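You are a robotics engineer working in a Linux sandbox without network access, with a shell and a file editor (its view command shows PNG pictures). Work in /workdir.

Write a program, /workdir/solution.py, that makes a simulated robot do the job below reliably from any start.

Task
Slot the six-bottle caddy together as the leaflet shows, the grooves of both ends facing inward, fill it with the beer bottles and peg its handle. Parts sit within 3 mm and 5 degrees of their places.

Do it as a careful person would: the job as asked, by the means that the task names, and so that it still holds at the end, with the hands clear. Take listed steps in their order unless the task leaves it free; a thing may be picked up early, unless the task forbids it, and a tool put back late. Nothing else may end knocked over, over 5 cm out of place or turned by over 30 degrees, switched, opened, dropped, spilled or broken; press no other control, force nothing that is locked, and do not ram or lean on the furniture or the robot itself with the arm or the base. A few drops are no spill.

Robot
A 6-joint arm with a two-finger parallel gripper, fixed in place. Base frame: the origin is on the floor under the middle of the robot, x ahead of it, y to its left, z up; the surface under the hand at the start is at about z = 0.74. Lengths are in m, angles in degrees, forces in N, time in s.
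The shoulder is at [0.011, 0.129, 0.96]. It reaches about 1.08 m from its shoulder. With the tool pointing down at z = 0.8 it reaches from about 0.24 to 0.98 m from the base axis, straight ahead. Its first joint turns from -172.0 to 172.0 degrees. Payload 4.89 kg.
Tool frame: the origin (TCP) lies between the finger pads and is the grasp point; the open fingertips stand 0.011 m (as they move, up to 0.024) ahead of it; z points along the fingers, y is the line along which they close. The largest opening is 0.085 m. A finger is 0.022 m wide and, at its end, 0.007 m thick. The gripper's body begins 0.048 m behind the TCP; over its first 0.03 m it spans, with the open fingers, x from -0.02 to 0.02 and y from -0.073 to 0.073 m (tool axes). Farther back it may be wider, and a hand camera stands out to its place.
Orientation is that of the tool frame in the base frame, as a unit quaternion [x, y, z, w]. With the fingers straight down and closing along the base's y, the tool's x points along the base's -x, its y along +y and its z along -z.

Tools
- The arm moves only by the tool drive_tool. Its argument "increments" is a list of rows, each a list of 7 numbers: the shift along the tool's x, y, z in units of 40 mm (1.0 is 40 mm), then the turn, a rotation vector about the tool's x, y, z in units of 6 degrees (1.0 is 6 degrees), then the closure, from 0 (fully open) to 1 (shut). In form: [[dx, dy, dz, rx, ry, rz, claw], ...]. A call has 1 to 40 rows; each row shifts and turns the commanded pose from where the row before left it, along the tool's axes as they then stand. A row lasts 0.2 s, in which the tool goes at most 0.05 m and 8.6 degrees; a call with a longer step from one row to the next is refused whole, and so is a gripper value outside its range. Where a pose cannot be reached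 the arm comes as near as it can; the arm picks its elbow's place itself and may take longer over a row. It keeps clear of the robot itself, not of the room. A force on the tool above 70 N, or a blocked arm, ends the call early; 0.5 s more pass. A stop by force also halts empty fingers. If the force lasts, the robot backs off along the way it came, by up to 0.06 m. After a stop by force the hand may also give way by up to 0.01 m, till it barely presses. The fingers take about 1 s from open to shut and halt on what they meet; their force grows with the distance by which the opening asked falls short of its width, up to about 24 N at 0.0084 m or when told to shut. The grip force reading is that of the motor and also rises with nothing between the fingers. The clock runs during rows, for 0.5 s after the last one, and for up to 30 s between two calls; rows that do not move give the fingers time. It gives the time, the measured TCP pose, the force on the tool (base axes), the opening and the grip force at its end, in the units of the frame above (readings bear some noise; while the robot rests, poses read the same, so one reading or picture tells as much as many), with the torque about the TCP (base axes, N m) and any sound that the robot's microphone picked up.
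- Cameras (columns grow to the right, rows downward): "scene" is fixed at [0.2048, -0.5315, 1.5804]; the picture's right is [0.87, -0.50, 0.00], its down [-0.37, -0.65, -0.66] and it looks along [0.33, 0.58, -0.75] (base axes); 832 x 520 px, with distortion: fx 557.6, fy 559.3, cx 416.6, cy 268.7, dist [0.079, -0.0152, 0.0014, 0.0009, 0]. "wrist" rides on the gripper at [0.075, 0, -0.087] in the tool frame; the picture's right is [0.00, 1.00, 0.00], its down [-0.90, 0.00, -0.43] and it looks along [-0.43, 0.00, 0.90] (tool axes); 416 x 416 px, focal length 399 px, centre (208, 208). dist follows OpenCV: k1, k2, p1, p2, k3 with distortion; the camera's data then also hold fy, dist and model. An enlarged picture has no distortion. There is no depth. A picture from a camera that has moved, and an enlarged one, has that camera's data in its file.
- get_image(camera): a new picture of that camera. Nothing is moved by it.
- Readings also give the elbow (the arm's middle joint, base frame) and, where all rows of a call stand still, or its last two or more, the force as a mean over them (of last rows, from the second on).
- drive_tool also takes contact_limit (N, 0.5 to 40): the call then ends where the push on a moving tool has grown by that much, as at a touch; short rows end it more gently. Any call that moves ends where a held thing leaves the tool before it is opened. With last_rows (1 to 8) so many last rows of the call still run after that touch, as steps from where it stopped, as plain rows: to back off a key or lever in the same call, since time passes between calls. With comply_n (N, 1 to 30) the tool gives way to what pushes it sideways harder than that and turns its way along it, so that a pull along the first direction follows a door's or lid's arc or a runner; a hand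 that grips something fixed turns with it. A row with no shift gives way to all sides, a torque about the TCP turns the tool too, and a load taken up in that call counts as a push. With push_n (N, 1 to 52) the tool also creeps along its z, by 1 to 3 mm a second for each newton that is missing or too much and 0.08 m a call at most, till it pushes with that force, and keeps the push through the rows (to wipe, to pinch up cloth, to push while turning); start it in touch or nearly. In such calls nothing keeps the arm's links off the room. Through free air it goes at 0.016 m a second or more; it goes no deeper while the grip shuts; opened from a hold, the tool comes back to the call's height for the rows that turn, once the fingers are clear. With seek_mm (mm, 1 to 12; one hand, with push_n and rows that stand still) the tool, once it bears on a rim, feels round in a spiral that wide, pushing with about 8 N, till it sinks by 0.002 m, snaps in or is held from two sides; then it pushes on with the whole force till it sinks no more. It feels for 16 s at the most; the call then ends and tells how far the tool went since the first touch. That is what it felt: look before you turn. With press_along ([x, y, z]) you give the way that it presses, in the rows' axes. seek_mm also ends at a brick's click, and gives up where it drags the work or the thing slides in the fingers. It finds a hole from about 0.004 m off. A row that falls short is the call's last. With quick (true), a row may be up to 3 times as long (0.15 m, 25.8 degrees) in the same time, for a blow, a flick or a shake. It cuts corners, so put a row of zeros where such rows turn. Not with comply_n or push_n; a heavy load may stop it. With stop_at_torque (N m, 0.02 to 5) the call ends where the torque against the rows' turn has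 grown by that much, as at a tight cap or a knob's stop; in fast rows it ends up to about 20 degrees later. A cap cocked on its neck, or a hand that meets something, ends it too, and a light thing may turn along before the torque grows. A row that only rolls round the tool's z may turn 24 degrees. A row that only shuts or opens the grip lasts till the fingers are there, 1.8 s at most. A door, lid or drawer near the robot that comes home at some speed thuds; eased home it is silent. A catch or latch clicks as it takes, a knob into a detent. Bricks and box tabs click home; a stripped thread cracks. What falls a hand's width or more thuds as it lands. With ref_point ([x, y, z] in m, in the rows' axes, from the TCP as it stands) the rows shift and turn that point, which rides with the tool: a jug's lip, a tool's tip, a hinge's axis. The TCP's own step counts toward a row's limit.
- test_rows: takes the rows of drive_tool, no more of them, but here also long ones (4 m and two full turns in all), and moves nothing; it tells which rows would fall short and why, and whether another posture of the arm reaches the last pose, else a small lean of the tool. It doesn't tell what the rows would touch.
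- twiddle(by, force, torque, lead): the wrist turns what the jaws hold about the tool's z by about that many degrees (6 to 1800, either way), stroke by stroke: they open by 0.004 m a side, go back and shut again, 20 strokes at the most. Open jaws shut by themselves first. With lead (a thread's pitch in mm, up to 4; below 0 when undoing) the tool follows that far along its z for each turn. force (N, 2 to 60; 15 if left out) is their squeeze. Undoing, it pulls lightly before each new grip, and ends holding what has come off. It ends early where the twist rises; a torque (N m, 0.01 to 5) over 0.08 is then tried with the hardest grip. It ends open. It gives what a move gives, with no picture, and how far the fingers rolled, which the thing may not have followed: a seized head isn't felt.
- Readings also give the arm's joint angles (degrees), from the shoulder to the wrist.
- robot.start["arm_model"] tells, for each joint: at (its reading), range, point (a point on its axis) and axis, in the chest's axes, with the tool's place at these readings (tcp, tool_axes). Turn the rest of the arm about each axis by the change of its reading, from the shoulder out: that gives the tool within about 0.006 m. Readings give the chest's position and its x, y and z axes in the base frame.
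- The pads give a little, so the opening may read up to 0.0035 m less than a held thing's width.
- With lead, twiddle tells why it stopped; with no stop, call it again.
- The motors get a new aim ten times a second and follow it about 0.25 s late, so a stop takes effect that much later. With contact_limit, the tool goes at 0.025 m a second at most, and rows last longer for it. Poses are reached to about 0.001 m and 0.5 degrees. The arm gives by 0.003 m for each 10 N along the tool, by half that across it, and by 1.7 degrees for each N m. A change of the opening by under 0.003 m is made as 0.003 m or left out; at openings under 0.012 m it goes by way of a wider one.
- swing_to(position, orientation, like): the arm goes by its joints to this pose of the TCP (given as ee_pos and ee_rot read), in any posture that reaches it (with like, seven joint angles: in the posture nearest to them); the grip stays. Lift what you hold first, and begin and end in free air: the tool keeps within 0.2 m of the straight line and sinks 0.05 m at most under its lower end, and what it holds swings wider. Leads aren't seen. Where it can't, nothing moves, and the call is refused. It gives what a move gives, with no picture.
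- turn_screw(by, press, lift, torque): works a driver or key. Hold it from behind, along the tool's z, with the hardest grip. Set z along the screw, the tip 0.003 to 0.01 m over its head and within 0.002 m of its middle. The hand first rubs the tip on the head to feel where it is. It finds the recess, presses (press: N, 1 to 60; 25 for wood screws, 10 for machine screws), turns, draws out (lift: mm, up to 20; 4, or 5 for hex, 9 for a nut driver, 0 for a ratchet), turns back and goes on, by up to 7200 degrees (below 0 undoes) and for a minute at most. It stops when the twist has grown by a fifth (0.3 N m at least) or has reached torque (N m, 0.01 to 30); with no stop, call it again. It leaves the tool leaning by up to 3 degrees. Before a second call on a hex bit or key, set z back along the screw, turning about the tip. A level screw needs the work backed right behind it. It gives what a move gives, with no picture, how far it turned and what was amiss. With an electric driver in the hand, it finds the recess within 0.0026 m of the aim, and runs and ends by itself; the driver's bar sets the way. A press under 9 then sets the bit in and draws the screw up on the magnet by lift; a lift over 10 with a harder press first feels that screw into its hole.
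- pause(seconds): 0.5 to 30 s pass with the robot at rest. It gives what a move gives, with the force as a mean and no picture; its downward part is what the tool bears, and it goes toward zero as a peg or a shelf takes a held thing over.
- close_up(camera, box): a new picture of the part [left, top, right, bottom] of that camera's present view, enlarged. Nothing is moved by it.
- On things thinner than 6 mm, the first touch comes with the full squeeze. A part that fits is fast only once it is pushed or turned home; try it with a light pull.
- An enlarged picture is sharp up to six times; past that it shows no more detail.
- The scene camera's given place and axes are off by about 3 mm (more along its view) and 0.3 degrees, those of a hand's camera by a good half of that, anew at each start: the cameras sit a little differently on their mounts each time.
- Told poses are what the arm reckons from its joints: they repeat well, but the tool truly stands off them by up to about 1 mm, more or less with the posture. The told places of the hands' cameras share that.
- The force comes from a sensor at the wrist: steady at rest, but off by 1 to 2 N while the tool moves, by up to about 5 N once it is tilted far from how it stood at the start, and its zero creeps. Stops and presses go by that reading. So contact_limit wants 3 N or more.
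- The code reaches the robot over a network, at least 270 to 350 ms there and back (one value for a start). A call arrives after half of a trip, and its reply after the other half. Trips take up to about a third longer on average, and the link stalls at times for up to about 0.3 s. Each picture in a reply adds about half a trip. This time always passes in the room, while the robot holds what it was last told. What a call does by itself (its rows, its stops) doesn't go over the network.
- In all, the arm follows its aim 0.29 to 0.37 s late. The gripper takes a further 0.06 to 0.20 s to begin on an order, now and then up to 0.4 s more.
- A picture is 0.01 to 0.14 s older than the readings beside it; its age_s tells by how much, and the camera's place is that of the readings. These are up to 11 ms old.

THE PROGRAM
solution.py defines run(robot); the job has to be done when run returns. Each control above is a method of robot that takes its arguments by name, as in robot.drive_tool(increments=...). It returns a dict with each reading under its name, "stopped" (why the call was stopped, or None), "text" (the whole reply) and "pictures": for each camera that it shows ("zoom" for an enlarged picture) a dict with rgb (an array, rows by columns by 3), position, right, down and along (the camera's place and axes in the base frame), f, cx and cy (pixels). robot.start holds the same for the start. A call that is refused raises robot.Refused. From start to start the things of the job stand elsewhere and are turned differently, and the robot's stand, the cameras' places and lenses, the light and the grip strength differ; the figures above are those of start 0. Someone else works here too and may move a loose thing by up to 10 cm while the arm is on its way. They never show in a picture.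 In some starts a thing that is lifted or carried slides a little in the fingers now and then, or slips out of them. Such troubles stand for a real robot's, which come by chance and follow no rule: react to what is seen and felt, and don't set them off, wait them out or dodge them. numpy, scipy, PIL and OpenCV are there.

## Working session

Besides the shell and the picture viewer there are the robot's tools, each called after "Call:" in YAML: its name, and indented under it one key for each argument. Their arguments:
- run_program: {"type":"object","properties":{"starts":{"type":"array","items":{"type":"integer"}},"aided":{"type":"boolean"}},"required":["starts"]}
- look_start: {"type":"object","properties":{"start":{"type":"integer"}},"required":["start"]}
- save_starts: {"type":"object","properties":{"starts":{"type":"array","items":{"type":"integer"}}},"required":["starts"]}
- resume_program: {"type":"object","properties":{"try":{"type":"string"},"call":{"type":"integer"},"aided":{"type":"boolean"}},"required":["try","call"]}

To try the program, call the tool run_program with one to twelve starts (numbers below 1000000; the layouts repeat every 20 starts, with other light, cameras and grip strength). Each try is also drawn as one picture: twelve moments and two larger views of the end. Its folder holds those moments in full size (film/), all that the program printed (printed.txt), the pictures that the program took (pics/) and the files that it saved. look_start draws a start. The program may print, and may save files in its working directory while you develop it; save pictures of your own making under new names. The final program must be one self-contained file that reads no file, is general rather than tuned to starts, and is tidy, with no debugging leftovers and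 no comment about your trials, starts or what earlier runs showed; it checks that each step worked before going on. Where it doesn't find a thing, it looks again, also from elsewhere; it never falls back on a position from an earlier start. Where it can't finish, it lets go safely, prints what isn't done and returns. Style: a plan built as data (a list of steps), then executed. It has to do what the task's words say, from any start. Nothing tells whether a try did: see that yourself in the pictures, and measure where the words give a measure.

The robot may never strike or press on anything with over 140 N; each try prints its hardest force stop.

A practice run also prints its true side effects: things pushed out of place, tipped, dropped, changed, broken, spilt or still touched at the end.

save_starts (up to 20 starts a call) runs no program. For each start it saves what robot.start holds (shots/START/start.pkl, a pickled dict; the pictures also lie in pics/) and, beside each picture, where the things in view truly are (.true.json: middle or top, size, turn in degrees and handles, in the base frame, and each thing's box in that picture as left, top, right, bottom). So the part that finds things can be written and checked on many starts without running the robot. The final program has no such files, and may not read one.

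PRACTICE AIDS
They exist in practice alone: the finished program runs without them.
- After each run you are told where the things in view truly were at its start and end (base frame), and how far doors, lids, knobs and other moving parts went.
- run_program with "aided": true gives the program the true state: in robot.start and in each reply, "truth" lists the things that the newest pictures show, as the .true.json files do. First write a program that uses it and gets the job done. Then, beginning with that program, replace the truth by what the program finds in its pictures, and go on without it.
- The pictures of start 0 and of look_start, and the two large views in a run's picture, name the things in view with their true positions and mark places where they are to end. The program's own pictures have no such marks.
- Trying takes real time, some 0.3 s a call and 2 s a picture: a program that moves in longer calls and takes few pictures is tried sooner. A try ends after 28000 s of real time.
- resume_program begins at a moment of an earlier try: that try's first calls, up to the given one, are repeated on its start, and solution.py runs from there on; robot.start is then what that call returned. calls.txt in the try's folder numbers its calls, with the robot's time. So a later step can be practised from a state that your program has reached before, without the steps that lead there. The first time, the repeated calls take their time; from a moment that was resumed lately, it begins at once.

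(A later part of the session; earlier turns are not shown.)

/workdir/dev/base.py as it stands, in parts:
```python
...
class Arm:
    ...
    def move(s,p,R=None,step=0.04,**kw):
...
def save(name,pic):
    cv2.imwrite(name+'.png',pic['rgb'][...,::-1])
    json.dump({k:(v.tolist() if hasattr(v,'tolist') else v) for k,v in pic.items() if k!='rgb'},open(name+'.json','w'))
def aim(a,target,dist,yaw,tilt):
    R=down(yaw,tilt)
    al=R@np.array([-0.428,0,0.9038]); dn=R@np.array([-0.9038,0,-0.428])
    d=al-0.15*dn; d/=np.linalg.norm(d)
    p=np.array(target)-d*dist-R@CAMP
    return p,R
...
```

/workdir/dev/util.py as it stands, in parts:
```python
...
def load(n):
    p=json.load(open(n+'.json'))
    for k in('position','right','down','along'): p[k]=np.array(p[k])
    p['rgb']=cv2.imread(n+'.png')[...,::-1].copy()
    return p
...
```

```bash
cd /workdir; python3 - <<'E'
import pickle,numpy as np
from scipy.spatial.transform import Rotation as Rot
np.set_printoptions(precision=4,suppress=True,linewidth=150)
L=[]
for s in range(20):
    d=pickle.load(open(f'shots/{s}/start.pkl','rb')); w=d['pictures']['wrist']
    R=Rot.from_quat(d['ee_rot']).as_matrix()
    v=np.r_[R.T@(w['position']-d['ee_pos'])*1000,R.T@w['along'],R.T@w['right']]
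    am=d['arm_model']; R2=np.array(am['tool_axes']).T
    L.append(v)
    if s<5: print(v, am['point'][0], am['range'])
print(np.mean(L,0),np.std(L,0))
E
python3 -c "
from PIL import Image
a=Image.open('/workdir/shots/10/pics/000_scene.png').crop((560,40,760,350)).resize((600,930),Image.LANCZOS)
b=Image.open('/workdir/shots/11/pics/000_scene.png').crop((170,60,330,300)).resize((620,930),Image.LANCZOS)
M=Image.new('RGB',(1220,930)); M.paste(a,(0,0)); M.paste(b,(600,0)); M.resize((915,698)).save('/workdir/view/grip.png')"
```

```text
[ 75.9769   0.3518 -88.6482  -0.4298   0.0003   0.9029   0.0007   1.      -0.0001] [0.06, 0.0, 0.0] [[-170.0, 170.0], [-95.0, 112.0], [0.0, 0.0], [2.0, 164.0], [-66.0, 273.0], [-170.0, 170.0], [-175.0, 175.0]]
[ 74.503   -0.6788 -88.3985  -0.4298  -0.0012   0.9029  -0.0018   1.       0.0005] [0.06, 0.0, 0.0] [[-170.0, 170.0], [-95.0, 112.0], [0.0, 0.0], [2.0, 164.0], [-66.0, 273.0], [-170.0, 170.0], [-175.0, 175.0]]
[ 74.3775  -0.2    -88.6514  -0.4317   0.0019   0.902   -0.0009   1.      -0.0026] [0.06, 0.0, 0.0] [[-170.0, 170.0], [-95.0, 112.0], [0.0, 0.0], [2.0, 164.0], [-66.0, 273.0], [-170.0, 170.0], [-175.0, 175.0]]
[ 74.5231  -0.1508 -88.7492  -0.4312  -0.0004   0.9023   0.0001   1.       0.0005] [0.06, 0.0, 0.0] [[-170.0, 170.0], [-95.0, 112.0], [0.0, 0.0], [2.0, 164.0], [-66.0, 273.0], [-170.0, 170.0], [-175.0, 175.0]]
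[ 74.5     -0.9    -88.2     -0.4307  -0.0003   0.9025  -0.0002   1.       0.0002] [0.06, 0.0, 0.0] [[-170.0, 170.0], [-95.0, 112.0], [0.0, 0.0], [2.0, 164.0], [-66.0, 273.0], [-170.0, 170.0], [-175.0, 175.0]]
[ 74.7942   0.1113 -88.5824  -0.4303  -0.0002   0.9027  -0.0003   1.       0.    ] [0.548  0.5374 0.1912 0.0007 0.0013 0.0003 0.0009 0.     0.0015]
```

View /workdir/view/grip.png

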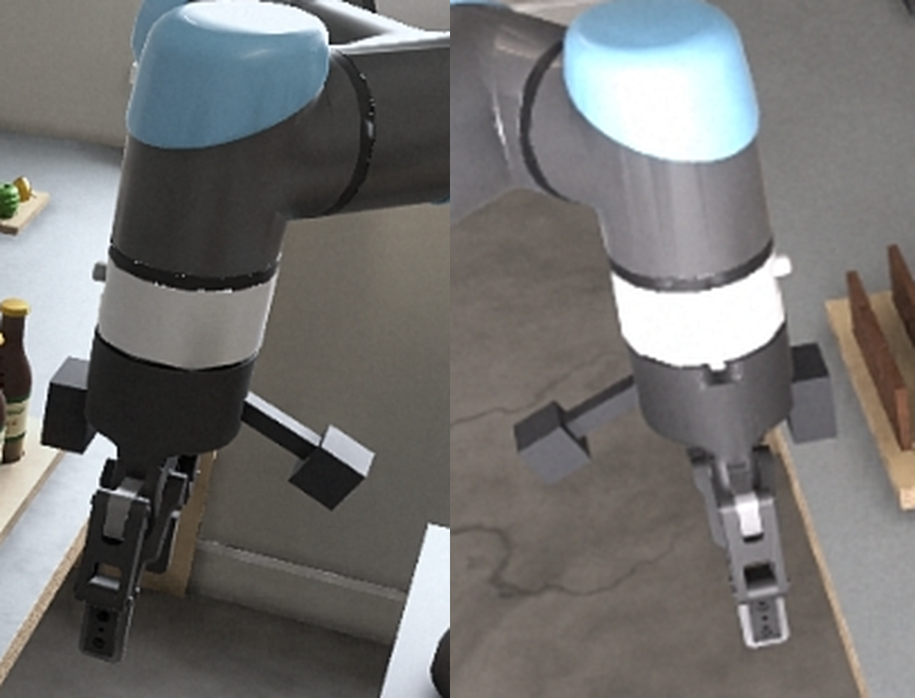

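```bash
cd /workdir; cat dev/base.py > solution.py; cat >> solution.py <<'E'
def run(robot):
    a=Arm(robot)
    T={t['name']:t for t in robot.start['truth']}
    c=np.array(T['caddy floor']['centre'])
    log=[]
    def view(name,target,dist,yaw,tilt,zoom=True):
        p,R=aim(a,target,dist,yaw,tilt)
        h=max(p[2],1.06)
        a.move([a.p[0],a.p[1],h]); a.move([p[0],p[1],h],R); a.move(p,R)
        a.last=robot.drive_tool(increments=[[0,0,0,0,0,0,0]]*2)
        r=robot.get_image(camera='wrist')
        d=dict(name=name,read={k:v for k,v in a.last.items()},pic=r['pictures']['wrist'],keys=list(r))
        if zoom:
            d['zooms']=[robot.close_up(camera='wrist',box=b)['pictures']['zoom'] for b in ([0,0,208,208],[208,0,416,208],[0,208,208,416],[208,208,416,416])]
        log.append(d)
    for yaw,tilt,dist in [(0,0,0.36),(45,0,0.36),(90,0,0.36),(135,0,0.36),(-45,0,0.36),(-90,0,0.36),(-135,0,0.36),(0,0,0.5),(0,0,0.25),(90,0,0.25),(-90,0,0.25),(0,-20,0.36),(0,20,0.36)]:
        view(f'floor',c,dist,yaw,tilt)
    ends=[t for t in robot.start['truth'] if t['name']=='caddy end']
    e=np.array(ends[0]['centre'])
    for yaw,tilt,dist in [(90,-30,0.36),(60,-10,0.36),(120,-10,0.36),(0,0,0.36),(30,-20,0.36)]:
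        view('end',e,dist,yaw,tilt)
    d=np.array(T['long divider']['centre'])+[0.02,0,0]
    for yaw,tilt,dist in [(0,-20,0.33),(30,0,0.33),(-40,0,0.33),(-90,0,0.33)]:
        view('div',d,dist,yaw,tilt)
    d=np.array(T['red slat']['centre'])
    for yaw,tilt,dist in [(0,0,0.33),(90,0,0.33),(45,0,0.33)]:
        view('slat',d,dist,yaw,tilt)
    b=[t for t in robot.start['truth'] if t['name']=='small beer bottle']
    d=np.array(b[1]['centre'])+[0,0.1,-0.06]
    for yaw,tilt,dist in [(-90,-20,0.36),(-90,0,0.36),(-45,0,0.36),(0,0,0.36),(-135,0,0.36)]:
        view('handle',d,dist,yaw,tilt)
    pickle.dump(log,open('log.pkl','wb'))
E
```

```text
(no output)
```

Call:
run_program:
  starts: [0,1,6]
  aided: true

```text
start 0: the program ran to its end; ended at 295 s after 270 calls; force stops 0; side effects: none; picture: runs/007_start0/film.png
truly, at the start (base frame, m): caddy floor middle [0.628, 0.085, 0.749], turned -153.0 degrees; caddy end middle [0.632, 0.508, 0.854], turned -90.0 degrees; handle peg middle [0.591, -0.368, 0.762], turned 30.0 degrees; caddy end middle [0.632, -0.336, 0.854], turned 90.0 degrees; maple slat middle [0.614, 0.424, 0.765], turned 0.0 degrees; maple slat middle [0.614, 0.322, 0.765], turned 0.0 degrees; red slat middle [0.614, 0.458, 0.765], turned 0.0 degrees; red slat middle [0.614, 0.356, 0.765], turned 0.0 degrees; maple slat middle [0.614, 0.288, 0.765], turned 0.0 degrees; maple slat middle [0.614, 0.39, 0.765], turned 0.0 degrees; long divider middle [0.435, 0.39, 0.784], turned -90.0 degrees; short divider middle [0.479, 0.463, 0.781], turned -90.0 degrees; short divider middle [0.479, 0.317, 0.781], turned -90.0 degrees; small beer bottle middle [0.472, -0.192, 0.837], turned -150.0 degrees; small beer bottle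 middle [0.572, -0.192, 0.837], turned -125.0 degrees; small beer bottle middle [0.672, -0.192, 0.837], turned -100.0 degrees
truly, at the end (base frame, m): caddy floor middle [0.628, 0.085, 0.749], turned -153.0 degrees; caddy end middle [0.632, 0.508, 0.854], turned -90.0 degrees; handle peg middle [0.591, -0.368, 0.762], turned 30.0 degrees; caddy end middle [0.632, -0.336, 0.854], turned 90.0 degrees; handle peg middle [0.622, -0.132, 0.766], turned 90.0 degrees; maple slat middle [0.614, 0.424, 0.765], turned 0.0 degrees; maple slat middle [0.614, 0.322, 0.765], turned 0.0 degrees; red slat middle [0.614, 0.458, 0.765], turned 0.0 degrees; red slat middle [0.614, 0.356, 0.765], turned 0.0 degrees; maple slat middle [0.614, 0.288, 0.765], turned 0.0 degrees; maple slat middle [0.614, 0.39, 0.765], turned 0.0 degrees; long divider middle [0.435, 0.39, 0.784], turned -90.0 degrees; short divider middle [0.479, 0.463, 0.781], turned -90.0 degrees; short divider middle [0.479, 0.317, 0.781], turned -90.0 degrees; small beer bottle middle [0.472, -0.192, 0.837], turned -150.0 degrees; small beer bottle middle [0.572, -0.192, 0.837], turned -125.0 degrees
2 1.0607] None [-0.1, -1.6, -0.1] [] 199.1
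move [0.4393 0.4031 1.0129] -> [0.4395 0.4032 1.0123] None [0.4, -1.0, 0.7] [] 200.5
move [0.4395 0.4032 1.06  ] -> [0.4394 0.403  1.0601] None [0.3, -0.7, -0.4] [] 206.1
move [0.455  0.4104 1.06  ] -> [0.4549 0.4109 1.0604] None [0.5, -0.6, -0.2] [] 208.8
move [0.455  0.4104 1.0129] -> [0.4552 0.41   1.012 ] None [0.3, -0.7, 0.4] [] 210.1
move [0.4552 0.41   1.06  ] -> [0.4549 0.41   1.0608] None [0.4, -0.3, -0.7] [] 215.5
move [0.5936 0.356  1.06  ] -> [0.5943 0.3561 1.0592] None [0.1, -0.8, -0.6] [] 219.1
move [0.5936 0.356  0.9939] -> [0.5933 0.3566 0.9945] None [0.5, -0.5, 0.0] [] 220.4
move [0.5933 0.3566 1.06  ] -> [0.5931 0.3557 1.0592] None [0.2, -0.5, 0.0] [] 226.1
move [0.614  0.3356 1.06  ] -> [0.6142 0.336  1.0607] None [0.1, 0.0, -0.3] [] 229.7
move [0.614  0.3356 0.9939] -> [0.6138 0.3357 0.9938] None [0.1, 0.1, 0.5] [] 231.0
move [0.6138 0.3357 1.06  ] -> [0.6136 0.3349 1.06  ] None [0.6, -0.4, -0.7] [] 236.5
move [0.5996 0.3416 1.06  ] -> [0.5995 0.3424 1.0603] None [0.1, -0.8, -0.3] [] 238.8
move [0.5996 0.3416 0.9939] -> [0.5992 0.342  0.994 ] None [0.1, 0.0, -0.3] [] 240.3
move [0.5992 0.342  1.06  ] -> [0.5998 0.3412 1.0602] None [-0.2, -0.6, 0.1] [] 245.9
move [0.572  0.0235 1.06  ] -> [0.5704 0.0238 1.0607] None [0.7, -1.4, 0.0] [] 251.1
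move [0.572  0.0235 1.0091] -> [0.5723 0.0233 1.0094] None [0.8, -1.8, 0.9] [] 252.6
move [0.5723 0.0233 1.06  ] -> [0.572  0.0235 1.06  ] None [1.4, -1.3, -0.1] [] 258.2
move [ 0.572  -0.0629  1.06  ] -> [ 0.5724 -0.0629  1.0604] None [0.7, -0.5, -0.1] [] 259.8
move [ 0.572  -0.0629  1.0346] -> [ 0.5716 -0.0626  1.0348] None [0.2, -0.3, 0.1] [] 260.9
move [ 0.5716 -0.0626  1.06  ] -> [ 0.5717 -0.0624  1.0596] None [0.8, -1.0, -0.7] [] 266.2
move [ 0.5514 -0.0714  1.06  ] -> [ 0.5515 -0.0725  1.0602] None [0.9, -0.8, 0.0] [] 268.7
move [ 0.5514 -0.0714  1.0346] -> [ 0.5516 -0.071   1.0345] None [1.0, -0.7, 0.5] [] 269.8
move [ 0.5516 -0.071   1.06  ] -> [ 0.5517 -0.071   1.0605] None [-0.1, -1.0, -0.3] [] 275.1
move [ 0.5429 -0.092   1.06  ] -> [ 0.5427 -0.0922  1.0595] None [0.7, 0.3, 0.0] [] 277.7
move [ 0.5429 -0.092   1.0346] -> [ 0.5427 -0.0911  1.0351] None [1.0, -0.5, 0.3] [] 278.8
move [ 0.5427 -0.0911  1.06  ] -> [ 0.5426 -0.0911  1.0593] None [1.5, -0.2, 0.4] [] 284.1
move [ 0.5926 -0.0714  1.06  ] -> [ 0.593  -0.0718  1.0592] None [0.0, -0.6, -0.3] [] 289.1
move [ 0.5926 -0.0714  1.0346] -> [ 0.5923 -0.0712  1.0352] None [1.6, -0.5, 0.5] [] 290.2

start 1: the program ran to its end; ended at 284 s after 270 calls; force stops 0; side effects: none; picture: runs/007_start1/film.png
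truly, at the start (base frame, m): caddy floor middle [0.765, 0.198, 0.749], turned -171.0 degrees; caddy end middle [0.782, 0.608, 0.854], turned -90.0 degrees; handle peg middle [0.672, -0.032, 0.766], turned 90.0 degrees; caddy end middle [0.782, -0.236, 0.854], turned 90.0 degrees; handle peg middle [0.772, -0.032, 0.766], turned 90.0 degrees; maple slat middle [0.764, 0.524, 0.765], turned 0.0 degrees; maple slat middle [0.764, 0.422, 0.765], turned 0.0 degrees; red slat middle [0.764, 0.558, 0.765], turned 0.0 degrees; red slat middle [0.764, 0.456, 0.765], turned 0.0 degrees; maple slat middle [0.764, 0.388, 0.765], turned 0.0 degrees; maple slat middle [0.764, 0.49, 0.765], turned 0.0 degrees; long divider middle [0.585, 0.49, 0.784], turned -90.0 degrees; short divider middle [0.629, 0.563, 0.781], turned -90.0 degrees; short divider middle [0.629, 0.417, 0.781], turned -90.0 degrees; small beer bottle middle [0.622, -0.092, 0.837], turned -150.0 degrees; small beer bottle middle [0.722, -0.092, 0.837], turned -125.0 degrees
truly, at the end (base frame, m): caddy floor middle [0.765, 0.198, 0.749], turned -171.0 degrees; caddy end middle [0.782, 0.608, 0.854], turned -90.0 degrees; handle peg middle [0.672, -0.032, 0.766], turned 90.0 degrees; caddy end middle [0.782, -0.236, 0.854], turned 90.0 degrees; handle peg middle [0.772, -0.032, 0.766], turned 90.0 degrees; maple slat middle [0.764, 0.524, 0.765], turned 0.0 degrees; maple slat middle [0.764, 0.422, 0.765], turned 0.0 degrees; red slat middle [0.764, 0.558, 0.765], turned 0.0 degrees; red slat middle [0.764, 0.456, 0.765], turned 0.0 degrees; maple slat middle [0.764, 0.388, 0.765], turned 0.0 degrees; maple slat middle [0.764, 0.49, 0.765], turned 0.0 degrees; long divider middle [0.585, 0.49, 0.784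], turned -90.0 degrees; short divider middle [0.629, 0.563, 0.781], turned -90.0 degrees; short divider middle [0.629, 0.417, 0.781], turned -90.0 degrees; small beer bottle middle [0.622, -0.092, 0.837], turned -150.0 degrees; small beer bottle middle [0.722, -0.092, 0.837], turned -125.0 degrees
ove [0.5893 0.5031 1.06  ] -> [0.5895 0.5028 1.0602] None [-0.5, -0.3, -0.5] [] 193.2
move [0.5893 0.5031 1.0129] -> [0.5892 0.5028 1.0128] None [-0.1, 0.5, 0.7] [] 194.5
move [0.5892 0.5028 1.06  ] -> [0.5891 0.5029 1.0603] None [-0.5, -0.1, -0.6] [] 199.7
move [0.605  0.5104 1.06  ] -> [0.6052 0.5103 1.0604] None [-1.1, -0.1, -0.8] [] 202.2
move [0.605  0.5104 1.0129] -> [0.6052 0.5104 1.0122] None [-0.8, -0.6, -0.2] [] 203.5
move [0.6052 0.5104 1.06  ] -> [0.6053 0.5105 1.0609] None [-0.7, -0.3, -0.4] [] 208.6
move [0.7436 0.456  1.06  ] -> [0.7437 0.4566 1.0597] None [-0.3, -0.1, 0.0] [] 212.1
move [0.7436 0.456  0.9939] -> [0.744  0.4557 0.9939] None [-0.4, -0.3, 0.1] [] 213.5
move [0.744  0.4557 1.06  ] -> [0.7441 0.4557 1.0598] None [-0.7, 0.1, -0.4] [] 218.6
move [0.764  0.4356 1.06  ] -> [0.7639 0.4356 1.0594] None [-0.9, 0.0, -0.4] [] 222.2
move [0.764  0.4356 0.9939] -> [0.7642 0.4358 0.9946] None [-0.8, 0.5, 0.7] [] 223.5
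move [0.7642 0.4358 1.06  ] -> [0.7633 0.4356 1.059 ] None [-0.6, -0.3, -0.6] [] 228.7
move [0.7496 0.4416 1.06  ] -> [0.7501 0.4415 1.0604] None [-0.2, -0.5, 0.4] [] 231.0
move [0.7496 0.4416 0.9939] -> [0.7493 0.4422 0.9948] None [-1.3, -0.5, 0.8] [] 232.4
move [0.7493 0.4422 1.06  ] -> [0.749  0.4422 1.0586] None [-0.5, -0.2, -0.4] [] 237.6
move [0.722  0.1235 1.06  ] -> [0.7237 0.123  1.0588] None [-0.3, -0.5, -0.6] [] 242.5
move [0.722  0.1235 1.0091] -> [0.7211 0.1239 1.009 ] None [-1.0, -1.3, 0.7] [] 243.8
move [0.7211 0.1239 1.06  ] -> [0.7212 0.1238 1.0606] None [-0.9, -1.2, -0.8] [] 248.9
move [0.722  0.0371 1.06  ] -> [0.7221 0.037  1.0603] None [-0.7, 0.6, -0.4] [] 250.6
move [0.722  0.0371 1.0346] -> [0.7218 0.0362 1.0345] None [-1.0, -0.5, 0.5] [] 251.7
move [0.7218 0.0362 1.06  ] -> [0.7222 0.0365 1.0593] None [-0.4, 0.4, 0.1] [] 256.7
move [0.7014 0.0286 1.06  ] -> [0.7012 0.0288 1.0607] None [-0.8, -0.2, 0.6] [] 259.0
move [0.7014 0.0286 1.0346] -> [0.7014 0.0289 1.0338] None [-0.6, -0.3, 0.7] [] 260.2
move [0.7014 0.0289 1.06  ] -> [0.7013 0.0289 1.0605] None [-0.5, -0.6, -0.3] [] 265.1
move [0.6929 0.008  1.06  ] -> [0.6933 0.0078 1.0596] None [-0.2, 0.2, -0.3] [] 267.4
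move [0.6929 0.008  1.0346] -> [0.6928 0.0079 1.0341] None [-0.6, -0.6, 0.2] [] 268.6
move [0.6928 0.0079 1.06  ] -> [0.6928 0.0076 1.0608] None [0.0, -0.1, -0.1] [] 273.5
move [0.7426 0.0286 1.06  ] -> [0.7423 0.0296 1.0604] None [-1.3, -1.0, 0.5] [] 278.5
move [0.7426 0.0286 1.0346] -> [0.7428 0.0282 1.0352] None [0.3, -0.3, -0.2] [] 279.6

start 6: the program ran to its end; ended at 302 s after 270 calls; force stops 0; side effects: none; picture: runs/007_start6/film.png
truly, at the start (base frame, m): caddy floor middle [0.612, 0.131, 0.749], turned -92.0 degrees; caddy end middle [0.661, 0.553, 0.854], turned -94.0 degrees; handle peg middle [0.522, -0.082, 0.766], turned 90.0 degrees; caddy end middle [0.632, -0.286, 0.854], turned 90.0 degrees; maple slat middle [0.638, 0.47, 0.765], turned -4.0 degrees; maple slat middle [0.631, 0.368, 0.765], turned -4.0 degrees; red slat middle [0.64, 0.504, 0.765], turned -4.0 degrees; red slat middle [0.633, 0.402, 0.765], turned -4.0 degrees; maple slat middle [0.629, 0.334, 0.765], turned -4.0 degrees; maple slat middle [0.635, 0.436, 0.765], turned -4.0 degrees; long divider middle [0.457, 0.447, 0.784], turned -94.0 degrees; short divider middle [0.505, 0.517, 0.781], turned -94.0 degrees; short divider middle [0.496, 0.371, 0.781], turned -94.0 degrees; small beer bottle middle [0.472, -0.142, 0.837], turned -150.0 degrees; small beer bottle middle [0.572, -0.142, 0.837], turned -125.0 degrees; small beer bottle middle [0.672, -0.142, 0.837], turned -100.0 degrees
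truly, at the end (base frame, m): caddy floor middle [0.612, 0.131, 0.749], turned -92.0 degrees; caddy end middle [0.661, 0.553, 0.854], turned -94.0 degrees; handle peg middle [0.522, -0.082, 0.766], turned 90.0 degrees; caddy end middle [0.632, -0.286, 0.854], turned 90.0 degrees; handle peg middle [0.474, -0.314, 0.762], turned -68.0 degrees; maple slat middle [0.638, 0.47, 0.765], turned -4.0 degrees; maple slat middle [0.631, 0.368, 0.765], turned -4.0 degrees; red slat middle [0.64, 0.504, 0.765], turned -4.0 degrees; red slat middle [0.633, 0.402, 0.765], turned -4.0 degrees; maple slat middle [0.629, 0.334, 0.765], turned -4.0 degrees; maple slat middle [0.635, 0.436, 0.765], turned -4.0 degrees; long divider middle [0.457, 0.447, 0.784], turned -94.0 degrees; short divider middle [0.505, 0.517, 0.781], turned -94.0 degrees; short divider middle [0.496, 0.371, 0.781], turned -94.0 degrees; small beer bottle middle [0.472, -0.142, 0.837], turned -150.0 degrees; small beer bottle middle [0.572, -0.142, 0.837], turned -125.0 degrees
 ] -> [0.4619 0.4607 1.0607] None [0.1, -0.5, 0.0] [] 204.0
move [0.4613 0.4601 1.0129] -> [0.4609 0.4603 1.0126] None [0.7, -0.3, 0.2] [] 205.4
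move [0.4609 0.4603 1.06  ] -> [0.4611 0.4604 1.0602] None [0.7, -0.2, -0.4] [] 211.2
move [0.477  0.4674 1.06  ] -> [0.4763 0.4676 1.0599] None [0.2, 0.0, -0.1] [] 214.0
move [0.477  0.4674 1.0129] -> [0.478  0.4669 1.0127] None [0.5, -0.3, -0.3] [] 215.5
move [0.478  0.4669 1.06  ] -> [0.4772 0.4666 1.0601] None [0.5, 0.2, -0.2] [] 220.9
move [0.6126 0.402  1.06  ] -> [0.6134 0.4023 1.0606] None [0.6, 0.4, -0.5] [] 224.5
move [0.6126 0.402  0.9939] -> [0.6123 0.4023 0.9938] None [0.5, 0.8, -0.1] [] 225.9
move [0.6123 0.4023 1.06  ] -> [0.6123 0.4024 1.0604] None [0.4, 0.2, 0.4] [] 231.5
move [0.633  0.3816 1.06  ] -> [0.6328 0.3814 1.0604] None [0.6, -0.2, 0.0] [] 235.1
move [0.633  0.3816 0.9939] -> [0.6331 0.3812 0.9938] None [1.0, 0.2, 0.5] [] 236.6
move [0.6331 0.3812 1.06  ] -> [0.6329 0.381  1.0599] None [0.9, -0.2, 0.0] [] 242.3
move [0.6186 0.3876 1.06  ] -> [0.6192 0.3882 1.0596] None [0.5, 0.0, -0.5] [] 244.7
move [0.6186 0.3876 0.9939] -> [0.6186 0.3876 0.9942] None [0.5, 0.0, -0.2] [] 246.1
move [0.6186 0.3876 1.06  ] -> [0.6176 0.3874 1.0597] None [0.2, 0.3, -0.4] [] 252.0
move [0.572  0.0735 1.06  ] -> [0.5719 0.0736 1.0616] None [0.5, 0.0, -0.1] [] 257.0
move [0.572  0.0735 1.0091] -> [0.5719 0.0734 1.0091] None [0.5, 0.1, -0.6] [] 258.5
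move [0.5719 0.0734 1.06  ] -> [0.5717 0.0732 1.0599] None [0.4, 0.2, -0.7] [] 264.2
move [ 0.572  -0.0129  1.06  ] -> [ 0.5722 -0.0125  1.0611] None [0.5, 0.2, -0.5] [] 265.9
move [ 0.572  -0.0129  1.0346] -> [ 0.572  -0.0125  1.0339] None [0.8, 0.1, 0.2] [] 267.1
move [ 0.572  -0.0125  1.06  ] -> [ 0.5715 -0.0129  1.06  ] None [0.7, 0.1, 0.2] [] 272.6
move [ 0.5514 -0.0214  1.06  ] -> [ 0.5521 -0.0218  1.0602] None [0.3, 0.2, 0.5] [] 275.1
move [ 0.5514 -0.0214  1.0346] -> [ 0.5517 -0.0205  1.0349] None [0.6, 0.3, 0.4] [] 276.4
move [ 0.5517 -0.0205  1.06  ] -> [ 0.5507 -0.0208  1.0595] None [0.8, 0.2, 0.4] [] 282.0
move [ 0.5429 -0.042   1.06  ] -> [ 0.5434 -0.0421  1.0603] None [0.4, 0.0, 0.0] [] 284.4
move [ 0.5429 -0.042   1.0346] -> [ 0.5427 -0.0426  1.0344] None [0.4, 0.2, -0.3] [] 285.7
move [ 0.5427 -0.0426  1.06  ] -> [ 0.5429 -0.0424  1.0603] None [0.3, -0.2, -0.6] [] 291.1
move [ 0.5926 -0.0214  1.06  ] -> [ 0.593  -0.0213  1.0599] None [0.6, 0.3, -0.2] [] 296.1
move [ 0.5926 -0.0214  1.0346] -> [ 0.5914 -0.0213  1.0351] None [0.3, 0.2, 0.2] [] 297.3
```

```bash
cd /workdir; mkdir -p src; cat > src/a_geometry.py <<'E'
"""Builds the six-bottle caddy, fills it and pegs its handle.

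Lengths are in mm and angles in degrees; a pose is a 4 x 4 matrix.
"""
import cv2
import numpy as np
from scipy.spatial import ConvexHull
from scipy.spatial.transform import Rotation


# ---------------------------------------------------------------- poses

def pose(x=0.0, y=0.0, z=0.0, yaw=0.0):
    return motion([x, y, z, 0, 0, yaw])


def motion(v):
    """The pose of a shift v[:3] and a rotation vector v[3:]."""
    T = np.eye(4)
    T[:3, :3] = cv2.Rodrigues(np.radians(np.array(v[3:6], float)))[0]
    T[:3, 3] = v[:3]
    return T


def vector(T):
    return np.r_[T[:3, 3], Rotation.from_matrix(T[:3, :3]).as_rotvec(degrees=True)]


def inverse(T):
    inv = np.eye(4)
    inv[:3, :3] = T[:3, :3].T
    inv[:3, 3] = -T[:3, :3].T @ T[:3, 3]
    return inv


def apply(T, points):
    return np.asarray(points, float) @ T[:3, :3].T + T[:3, 3]


def shifted(T, shift):
    moved = T.copy()
    moved[:3, 3] += shift
    return moved


def heading(T):
    return np.degrees(np.arctan2(T[1, 0], T[0, 0]))


def wrap(angle, period=360.0):
    return (angle + period / 2) % period - period / 2


def unit(v):
    return v / np.linalg.norm(v, axis=-1, keepdims=True)


E
cat > src/c_vision.py <<'E'
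# ---------------------------------------------------------------- pictures

class View:
    """One picture with the pose that the robot tells for its camera."""

    def __init__(self, picture):
        self.rgb = np.asarray(picture["rgb"])
        self.f, self.centre = picture["f"], np.array([picture["cx"], picture["cy"]])
        axes = np.column_stack([picture[k] for k in ("right", "down", "along")])
        self.told = np.eye(4)
        self.told[:3, :3] = Rotation.from_matrix(axes).as_matrix()
        self.told[:3, 3] = np.array(picture["position"]) * 1000
        self.camera = self.told
        self.size = np.array(self.rgb.shape[1::-1])
        self.tone = cv2.GaussianBlur(np.sqrt(self.rgb.astype(np.float32) + 8), (0, 0), 0.7)

    def pixels(self, local):
        return self.centre + self.f * local[..., :2] / np.maximum(local[..., 2:], 1.0)

    def project(self, points):
        return self.pixels(apply(inverse(self.camera), points))

    def inside(self, pixels, margin=4):
        return np.all((pixels > margin) & (pixels < self.size - margin), axis=-1)

    def sample(self, pixels, image=None):
        """The picture's values on a 2-d grid of pixels."""
        grid = (pixels - 0.5).astype(np.float32)
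        return cv2.remap(self.tone if image is None else image, grid[..., 0], grid[..., 1],
                         cv2.INTER_LINEAR, borderMode=cv2.BORDER_REPLICATE)


def hidden(points, eye, bodies):
    """Which points lie behind one of the bodies, (shape, pose) pairs, seen from eye."""
    result = np.zeros(len(points), bool)
    for shape, T in bodies:
        inv = inverse(T)
        start, ray = apply(inv, points), apply(inv, eye) - apply(inv, points)
        for planes in shape.solids:
            depth = start @ planes[:, :3].T + planes[:, 3] + 0.25
            rate = ray @ planes[:, :3].T
            cut = -depth / np.where(np.abs(rate) < 1e-9, 1e-9, rate)
            enter = np.where(rate < 0, cut, 0).max(1)
            leave = np.where(rate >= 0, cut, 1).min(1)
            result |= np.maximum(enter, 0) < np.minimum(leave, 1)
    return result


def visible_edges(view, shape, T, blockers, spacing=7):
    """Points on the shape's edges that the view shows: shape points, pixels, pixel normals, mm per pixel."""
    local = inverse(view.camera) @ T
    scale = max(np.linalg.norm(local[:3, 3]), 150.0) / view.f
    points, tangents = shape.outline(spacing * scale, inverse(local)[:3, 3])
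    seen = apply(local, points)
    pixels = view.pixels(seen)
    along = view.pixels(apply(local, points + tangents)) - pixels
    scales = seen[:, 2] / view.f
    keep = view.inside(pixels) & (seen[:, 2] > 20) & (np.linalg.norm(along, axis=1) * scales > 0.25)
    keep[keep] = ~hidden(apply(T, points[keep]), view.camera[:3, 3], [(shape, T)] + list(blockers))
    along = unit(along[keep])
    return points[keep], pixels[keep], np.column_stack([-along[:, 1], along[:, 0]]), scales[keep]


def find_edges(view, pixels, normals, reach):
    """The offset along each normal of the likeliest picture edge within reach, and its strength."""
    step = max(0.5, reach.max() / 40)
    count = int(np.ceil((reach.max() + 2) / step))
    offsets = np.arange(-count, count + 1) * step
    tangents = np.column_stack([normals[:, 1], -normals[:, 0]])
    line = pixels[:, None] + offsets[None, :, None] * normals[:, None]
    profile = np.mean([view.sample(line + s * tangents[:, None]) for s in (-3, -1.5, 0, 1.5, 3)], axis=0)
    slope = np.linalg.norm(profile[:, 2:] - profile[:, :-2], axis=2) / (2 * step)
    left, mid, right = slope[:, :-2], slope[:, 1:-1], slope[:, 2:]
    offsets = offsets[2:-2]
    near = np.exp(-1.5 * (offsets / reach[:, None]) ** 2) * (np.abs(offsets) <= reach[:, None])
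    score = np.where((mid >= left) & (mid > right), np.sqrt(mid) * near, 0)
    rows, best = np.arange(len(pixels)), score.argmax(1)
    a, b, c = left[rows, best], mid[rows, best], right[rows, best]
    fine = np.clip(0.5 * (a - c) / np.minimum(a - 2 * b + c, -1e-6), -0.5, 0.5)
    return offsets[best] + fine * step, np.where(score[rows, best] > 0, b, 0)


class Fit:
    def __init__(self, values, support, count, spread):
        self.values, self.support, self.count, self.spread = values, support, count, spread
        self.pose = None


def adjust(sightings, sigmas, reaches):
    """Finds the values that lay model edges on picture edges.

    A sighting is (view, shape, place, blockers); place(values) is the shape's pose as that view
    sees it. sigmas tell how far each value may be from zero, reaches how far (mm) each round looks.
    """
    sigmas = np.array(sigmas, float)
    free = np.flatnonzero(sigmas > 0)
    values = np.zeros(len(sigmas))
    for reach in reaches:
        found = []
        for view, shape, place, blockers in sightings:
            points, pixels, normals, scales = visible_edges(view, shape, place(values), blockers)
            if len(points):
                offsets, strength = find_edges(view, pixels, normals, np.maximum(reach / scales, 1.5))
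                found.append((view, place, points, normals, (pixels * normals).sum(1) + offsets, scales, strength))
        if not found:
            return Fit(values, 0.0, 0, sigmas)

        def misses(v):
            return np.concatenate([((view.project(apply(place(v), points)) * normals).sum(1) - goal) * scales
                                   for view, place, points, normals, goal, scales, _ in found])

        scales, strength = (np.concatenate([f[k] for f in found]) for k in (5, 6))
        trust = np.clip((strength - 0.04) / 0.2, 0, 1)
        noise = np.hypot(0.15, 0.35 * scales)
        miss = misses(values)
        slopes = np.column_stack([(misses(values + 0.01 * np.eye(len(values))[k]) - miss) / 0.01 for k in free])
        change = np.zeros(len(free))
        for width in (1.0, 0.6, 0.4, 0.3, 0.3, 0.3):
            rest = miss + slopes @ change
            weight = trust / (1 + (rest / np.maximum(width * reach, noise)) ** 2) ** 2 / noise ** 2 / 6
            normal = slopes.T @ (slopes * weight[:, None]) + np.diag(sigmas[free] ** -2)
            change = -np.linalg.solve(normal, slopes.T @ (weight * miss) + values[free] / sigmas[free] ** 2)
        values[free] += change
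    spread = np.zeros(len(values))
    spread[free] = np.sqrt(np.diag(np.linalg.inv(normal)))
    agree = (np.abs(miss + slopes @ change) < np.hypot(0.5, 0.8 * scales)) * np.clip(2 * trust, 0, 1)
    return Fit(values, agree.mean(), len(miss), spread)


def fit_pose(views, shape, guess, sigmas, blockers=(), reaches=(4, 2.5, 1.5, 1, 0.8)):
    """The pose near guess at which the shape matches the views; sigmas are in the shape's own axes."""
    def place(values):
        return guess @ motion(values)

    fit = adjust([(view, shape, place, list(blockers) + view.hand) for view in views], sigmas, reaches)
    fit.pose = place(fit.values)
    return fit


E
cat > src/b_shapes.py <<'E'
# ---------------------------------------------------------------- shapes

class Shape:
    """Straight edges, round sections about z, and convex solids that hide what lies behind them."""

    def __init__(self):
        self.edges, self.tubes, self.solids = [], [], []

    def line(self, *points):
        self.edges += [np.array(pair, float) for pair in zip(points, points[1:])]
        return self

    def loop(self, *points):
        return self.line(*points, points[0])

    def rim(self, xs, ys, z):
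        return self.loop((xs[0], ys[0], z), (xs[1], ys[0], z), (xs[1], ys[1], z), (xs[0], ys[1], z))

    def ring(self, radius, z, x=0.0, y=0.0):
        turn = np.radians(np.arange(0, 360, 15))
        radius *= 1.005
        return self.loop(*[(x + radius * np.cos(a), y + radius * np.sin(a), z) for a in turn])

    def solid(self, points):
        self.solids.append(np.unique(ConvexHull(points).equations.round(6), axis=0))
        return self

    def block(self, xs, ys, zs):
        return self.solid([(x, y, z) for x in xs for y in ys for z in zs])

    def box(self, xs, ys, zs):
        """A block with the edges of its top and sides."""
        self.rim(xs, ys, zs[1])
        for x in xs:
            for y in ys:
                self.line((x, y, zs[0]), (x, y, zs[1]))
        return self.block(xs, ys, zs)

    def tube(self, low, high, outlined=True):
        """A round section between two (radius, z) pairs."""
        if outlined:
            self.tubes.append((low, high))
        turn = np.radians(np.arange(0, 360, 30))
        return self.solid([(r * np.cos(a), r * np.sin(a), z) for r, z in (low, high) for a in turn])

    def add(self, other, T):
        self.edges += [apply(T, edge) for edge in other.edges]
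        self.solids += [planes @ inverse(T) for planes in other.solids]
        return self

    def outline(self, spacing, eye):
        """Points along the edges and along the round sections' outlines as seen from eye, with tangents."""
        edges = list(self.edges)
        for low, high in self.tubes:
            half = np.arccos(min(1.0, low[0] / max(np.hypot(*eye[:2]), 1e-6)))
            for a in np.arctan2(eye[1], eye[0]) + np.array([-half, half]):
                edges.append(np.array([(r * np.cos(a), r * np.sin(a), z) for r, z in (low, high)]))
        edges = np.array(edges)
        spans = edges[:, 1] - edges[:, 0]
        counts = np.maximum(1, (np.linalg.norm(spans, axis=1) / spacing).astype(int))
        index = np.repeat(np.arange(len(edges)), counts)
        share = (np.arange(len(index)) - np.repeat(np.cumsum(counts) - counts, counts) + 0.5) / counts[index]
        return edges[index, 0] + share[:, None] * spans[index], unit(spans)[index]


def about(half, middle=0.0):
    return middle - half, middle + half


def floor_shape():
    """Origin: the middle of the top face; x runs from end to end."""
    shape = Shape().rim(about(123), about(85), 0).block(about(123), about(85), (-18, 0))
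    for x in (-END_X, END_X):
        shape.rim(about(6.5, x), about(45.5), 0)
    return shape.rim(about(93.5), about(5), 0)


def end_shape():
    """Origin: where the tenon meets the board; the grooves face +x."""
    shape = Shape()
    half = [(55.5, SHOULDER), (25, 165), (25, 191), (15, END_TOP)]
    profile = half + [(-y, z) for y, z in half[::-1]]
    for x in (-6, 6):
        shape.line(*[(x, y, z) for y, z in profile])
        shape.loop(*[(x, y, z) for y, z in ((-8.1, 166.4), (8.1, 166.4), (8.1, 187.6), (-8.1, 187.6))])
    for side in (-1, 1):
        near, far = side * (GROOVE_Y - 3.5), side * (GROOVE_Y + 3.5)
        top = [(-6, side * 55.5), (-6, side * 79), (6, side * 79), (6, far), (1, far), (1, near), (6, near),
               (6, side * 55.5)]
        shape.line(*[(x, y, SHOULDER) for x, y in top])
        for x, y in top[1:4] + top[6:7]:
            shape.line((x, y, 0), (x, y, SHOULDER))
        shape.line((-6, side * 15, END_TOP), (6, side * 15, END_TOP))
    shape.block(about(6), about(79), (0, SHOULDER))
    shape.solid([(x, y, z) for x in (-6, 6) for y, z in profile if z < 170])
    return shape.solid([(x, y, z) for x in (-6, 6) for y, z in profile if z > 160])


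def hand_shape(opening):
    """The fingers and their links in the tool frame, with some margin."""
    shape = Shape()
    tip = fingertip(opening)
    for side in (-1, 1):
        inner = side * (opening / 2 - 1.0)
        shape.block(about(13), (inner, inner + side * 11), (tip - 42, tip + 2))
        shape.block(about(21), (inner, inner + side * 32), (-70, tip - 34))
    return shape


def fingertip(opening):
    """How far the fingertips stand ahead of the TCP."""
    return float(np.interp(opening, [0, 15, 30, 45, 60, 85], [24, 23.8, 22.8, 21, 18.2, 11]))


END_X, GROOVE_Y, SHOULDER, END_TOP = 102.0, 65.5, 90.0, 201.0
FLOOR, END = floor_shape(), end_shape()


E
cat > dev/lib.py <<'E'
import glob,pickle,sys,time,json
exec(''.join(open(f).read() for f in sorted(glob.glob('/workdir/src/[a-c]_*.py'))))
np.set_printoptions(precision=2,suppress=True,linewidth=170)
def toolpose(r):
    T=np.eye(4); T[:3,:3]=Rotation.from_quat(r['ee_rot']).as_matrix(); T[:3,3]=np.array(r['ee_pos'])*1000; return T
def draw(view,bodies,k=2,blockers=()):
    im=cv2.resize(view.rgb,None,fx=k,fy=k,interpolation=cv2.INTER_CUBIC)
    for shape,T in bodies:
        _,px,n,_=visible_edges(view,shape,T,list(blockers)+getattr(view,'hand',[]),spacing=7)
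        for p in px: cv2.circle(im,(int((p[0]*k-.5)*16),int((p[1]*k-.5)*16)),12,(0,255,0),-1,cv2.LINE_AA,4)
    return im
def write(n,im): cv2.imwrite('/workdir/view/'+n+'.png',np.ascontiguousarray(im[...,::-1]))
def grid(ims,c):
    ims=list(ims)
    while len(ims)%c: ims.append(np.zeros_like(ims[0]))
    return np.vstack([np.hstack(ims[i:i+c]) for i in range(0,len(ims),c)])
E
cat > dev/cal1.py <<'E'
from lib import *
G={0:pose(628,85,758,-153),1:pose(765,198,758,-171),6:pose(612,131,758,-92)}
for s in (0,1,6):
    log=pickle.load(open(f'/workdir/runs/007_start{s}/log.pkl','rb'))
    M=np.array([vector(inverse(toolpose(d['read']))@View(d['pic']).told) for d in log])
    print('mount',M.mean(0),M.std(0))
    for zoom in (0,1):
        groups=[]
        for d in log:
            if d['name']!='floor': continue
            vs=[View(p) for p in (d['zooms'] if zoom else [d['pic']])]
            for v in vs: v.hand=[(hand_shape(85),toolpose(d['read']))]
            groups.append(vs)
        def mk(v): return lambda x: v.camera@inverse(v.told@motion(x[6:]))@G[s]@motion(x[:6])
        t=time.time()
        fit=adjust([(v,FLOOR,mk(v),v.hand) for g in groups for v in g],[5,5,2,0.01,0.01,3,2,2,2,.3,.3,.3],(4,2.5,1.5,1,.8))
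        print(s,zoom,fit.values,fit.support,fit.count,fit.spread,time.time()-t)
        F=G[s]@motion(fit.values[:6])
        for g in groups:
            for v in g: v.camera=v.told@motion(fit.values[6:])
            f=fit_pose(g,FLOOR,F,[3,3,3,0,0,2],reaches=(2,1,.8))
            if zoom: print('    ',F[:3,:3]@f.values[:3],f.values[5].round(3),round(f.support,2))
E
cd dev; python3 cal1.py
```

```text
mount [ 75.23   0.23 -88.86 -19.99 -19.95  88.31] [0.8  0.68 0.25 0.05 0.04 0.05]
0 0 [ 1.25 -0.58  0.65  0.   -0.    0.09 -1.01 -1.5  -1.3   0.04  0.04  0.29] 0.86580646 3100 [0.04 0.04 0.25 0.01 0.01 0.15 0.19 0.19 0.24 0.03 0.04 0.14] 0.1522810459136963
0 1 [ 1.5  -0.49  0.66 -0.   -0.    0.4  -1.21 -1.32 -1.74  0.06  0.13 -0.02] 0.94789124 6141 [0.02 0.02 0.11 0.01 0.01 0.07 0.08 0.08 0.11 0.01 0.02 0.07] 0.5205338001251221
     [0.19 0.07 0.04] 0.011 0.95
     [-0.21  0.03  0.11] -0.007 0.96
     [ 0.24 -0.42  0.21] -0.032 0.95
     [-0.06 -0.08  0.59] -0.05 0.94
     [0.   0.19 0.39] -0.042 0.93
     [ 0.11 -0.13  0.5 ] -0.025 0.93
     [0.04 0.04 0.56] -0.017 0.93
     [-0.32 -0.02  0.91] 0.015 0.96
     [ 0.17  0.02 -0.32] 0.023 0.99
     [-0.02  0.01 -0.01] -0.023 0.97
     [ 0.04 -0.02 -0.12] 0.06 0.96
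     [ 0.56  0.22 -0.36] 0.006 0.96
     [ 0.01 -0.07  0.25] -0.006 0.94
mount [ 74.77  -0.35 -88.87 -19.97 -20.02  88.4 ] [0.61 0.62 0.22 0.08 0.07 0.05]
1 0 [-0.53  1.42  2.13  0.   -0.   -0.3  -1.47 -0.11  1.31 -0.01 -0.11  0.06] 0.90396726 3176 [0.04 0.03 0.26 0.01 0.01 0.16 0.17 0.19 0.24 0.02 0.04 0.16] 0.15395784378051758
1 1 [-0.44  1.52  2.09  0.01  0.   -0.12 -1.63 -0.07  1.19 -0.01 -0.06 -0.1 ] 0.93958235 6273 [0.02 0.01 0.12 0.01 0.01 0.08 0.08 0.1  0.11 0.01 0.02 0.08] 0.4955406188964844
     [ 0.06 -0.05 -0.17] -0.003 0.94
     [-0.15 -0.15 -0.31] 0.038 0.94
     [-0.01  0.05 -0.04] -0.011 0.92
     [-0.03 -0.1  -0.1 ] -0.033 0.94
     [0.19 0.11 0.1 ] 0.007 0.95
     [ 0.11 -0.19  0.01] 0.013 0.95
     [ 0.05 -0.11 -0.05] 0.008 0.94
     [-0.65 -0.24  0.84] -0.004 0.91
     [ 0.32  0.06 -0.4 ] 0.024 1.0
     [ 0.    0.33 -0.14] 0.073 0.99
     [-0.23  0.33 -0.11] 0.018 0.97
     [-0.05 -0.11  0.09] -0.027 0.96
     [ 0.01 -0.19  0.31] -0.002 0.95
mount [ 74.75   0.01 -88.38 -19.95 -19.99  88.35] [0.54 0.52 0.19 0.08 0.06 0.05]
6 0 [-0.27  0.17  0.51 -0.   -0.   -0.12  1.95  0.51  2.23  0.21  0.06 -0.19] 0.9568438 3105 [0.04 0.03 0.17 0.01 0.01 0.13 0.18 0.19 0.17 0.03 0.04 0.12] 0.13482904434204102
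6 1 [-0.26  0.17  0.49 -0.   -0.01  0.03  1.89  0.56  2.1   0.22  0.1  -0.33] 0.97054064 6178 [0.02 0.01 0.08 0.01 0.01 0.06 0.09 0.09 0.08 0.01 0.02 0.06] 0.4352104663848877
     [-0.07  0.02  0.19] -0.019 0.99
     [ 0.04  0.1  -0.  ] -0.008 0.97
     [-0.01  0.04 -0.54] -0.031 1.0
     [ 0.17 -0.19  0.03] 0.013 0.95
     [-0.02 -0.04  0.2 ] -0.006 0.95
     [ 0.04 -0.06  0.09] -0.019 0.96
     [ 0.   -0.07  0.31] -0.032 0.96
     [-0.1  -0.3   0.24] 0.042 0.97
     [-0.02  0.16 -0.07] 0.083 0.97
     [ 0.12  0.44 -0.5 ] -0.024 0.99
     [-0.09  0.03  0.07] -0.02 0.96
     [-0.01 -0.07 -0.01] 0.043 0.99
     [0.02 0.05 0.21] -0.014 0.97
```

```bash
cd /workdir/dev; cat > cal2.py <<'E'
from lib import *
for s in (0,1,6):
    log=pickle.load(open(f'/workdir/runs/007_start{s}/log.pkl','rb'))
    A=[];b=[]
    for d in log:
        T=toolpose(d['read']); C=View(d['pic']).told
        R=C[:3,:3]
        A.append(np.hstack([R,np.eye(3)])); b.append(C[:3,3]-T[:3,3])
    A=np.vstack(A); b=np.concatenate(b)
    x=np.linalg.lstsq(A,b,rcond=None)[0]
    print(x,(b-A@x).reshape(-1,3).std(0))
    if s==0:
        for d,r in zip(log,(b-A@x).reshape(-1,3)):
            T=toolpose(d['read']); C=View(d['pic']).told
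            print(d['name'],T[:3,3],round(heading(T)),vector(inverse(T)@C),r)
print(log[0]['keys'])
E
python3 cal2.py
```

```text
[   0.08  -30.34 -110.96   -0.94    0.47    1.75] [0.13 0.14 0.19]
floor [ 599.1   85.  1006.7] 180 [ 76.03   0.79 -88.96 -20.   -19.97  88.38] [0.05 0.27 0.1 ]
floor [ 606.5   64.9 1007. ] -135 [ 75.49   0.96 -89.01 -19.98 -19.91  88.35] [-0.06 -0.07  0.09]
floor [ 628.5   55.5 1006.5] -90 [ 74.77   0.94 -88.8  -20.02 -19.99  88.32] [ 0.01 -0.08 -0.01]
floor [ 648.7   64.6 1006.3] -45 [ 74.05   0.47 -89.56 -19.96 -19.95  88.37] [-0.07 -0.04  0.66]
floor [ 640.3   74.  1060.4] -10 [ 74.06  -0.21 -89.01 -19.94 -20.05  88.35] [-0.05  0.12  0.16]
floor [ 640.6   76.3 1059.8] -10 [ 74.06  -0.11 -88.66 -20.01 -19.95  88.32] [-0.1  -0.19 -0.21]
floor [ 641.4   78.  1059.6] -10 [ 74.12  -0.32 -88.97 -20.01 -19.95  88.32] [0.   0.01 0.09]
floor [ 558.2   85.  1140.7] -180 [ 75.94   0.3  -89.01 -19.98 -19.88  88.35] [ 0.02 -0.12  0.05]
floor [629.9  84.5 901.4] -180 [ 76.22   0.71 -89.15 -19.93 -20.01  88.33] [-0.18  0.09  0.27]
floor [627.4  87.6 901.6] -90 [ 74.63   0.83 -88.89 -20.03 -19.94  88.34] [0.07 0.04 0.04]
floor [628.2  82.2 901.7] 90 [ 75.43  -0.77 -88.72 -19.9  -19.97  88.27] [ 0.12 -0.08 -0.22]
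floor [511.6  85.4 981.2] -180 [ 74.98   0.69 -89.19 -19.9  -19.89  88.38] [0.26 0.14 0.05]
floor [ 688.6   84.6 1001.6] 180 [ 76.25   0.58 -88.53 -19.89 -19.91  88.27] [ 0.19  0.11 -0.1 ]
end [ 632.2  354.  1063.5] -90 [ 73.85   0.76 -88.04 -19.98 -19.89  88.27] [ 0.07  0.14 -0.42]
end [ 594.5  444.5 1102.7] -120 [ 75.11   1.06 -88.81 -19.95 -19.92  88.34] [-0.15 -0.25 -0.16]
end [ 667.9  444.1 1103.1] -60 [ 73.95   0.12 -88.6  -20.12 -19.92  88.26] [0.13 0.19 0.01]
end [ 603.1  507.6 1111.7] -180 [ 76.05   0.71 -88.8  -19.99 -20.02  88.26] [ 0.06  0.22 -0.02]
end [ 532.5  450.3 1086. ] -150 [ 75.03   1.03 -88.68 -20.   -19.93  88.3 ] [ 0.01  0.26 -0.27]
div [358.1 390.  992. ] 180 [ 75.8    0.34 -89.06 -20.01 -19.97  88.27] [-0.34 -0.07 -0.12]
div [ 437.6  378.9 1013.1] -150 [ 75.57   0.58 -88.95 -20.04 -19.9   88.28] [ 0.17 -0.05  0.08]
div [ 439.4  403.  1012.6] 140 [ 76.22  -0.54 -88.91 -20.01 -19.96  88.21] [-0.15 -0.1   0.07]
div [ 455.1  409.9 1012.2] 90 [ 75.65  -1.23 -88.82 -20.06 -19.94  88.27] [-0.14  0.01 -0.01]
slat [593.7 356.2 994.1] 180 [ 76.18   0.31 -88.65 -20.05 -19.92  88.23] [-0.1   0.05 -0.2 ]
slat [613.8 335.7 994. ] -90 [ 74.58   0.76 -88.81 -19.98 -19.97  88.37] [ 0.24  0.07 -0.06]
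slat [599.3 342.  994.2] -135 [ 75.52   0.93 -88.71 -19.96 -19.95  88.36] [ 0.01 -0.17 -0.19]
handle [ 572.2   23.6 1009.1] 90 [ 74.73  -1.08 -88.89 -20.   -19.99  88.23] [-0.07 -0.26  0.1 ]
handle [ 571.6  -62.7 1034.5] 90 [ 75.75  -0.81 -89.01 -20.   -19.96  88.28] [0.18 0.15 0.15]
handle [ 551.6  -71.  1034.6] 135 [ 76.07  -0.33 -88.99 -19.97 -20.01  88.37] [-0.02 -0.13  0.15]
handle [ 542.8  -91.1 1034.8] -180 [ 76.2    0.23 -88.9  -20.   -19.95  88.23] [-0.13 -0.13  0.04]
handle [ 592.3  -71.2 1035.4] 45 [ 74.73  -0.89 -88.71 -19.99 -20.01  88.3 ] [-0.02 -0.14 -0.12]
[  -0.05  -30.13 -111.27    0.62   -0.85    1.42] [0.1  0.11 0.18]
[   0.04  -30.1  -111.24    0.66    0.21    0.92] [0.12 0.13 0.15]
['stopped', 'text', 'taken', 'truth', 'pictures']
```

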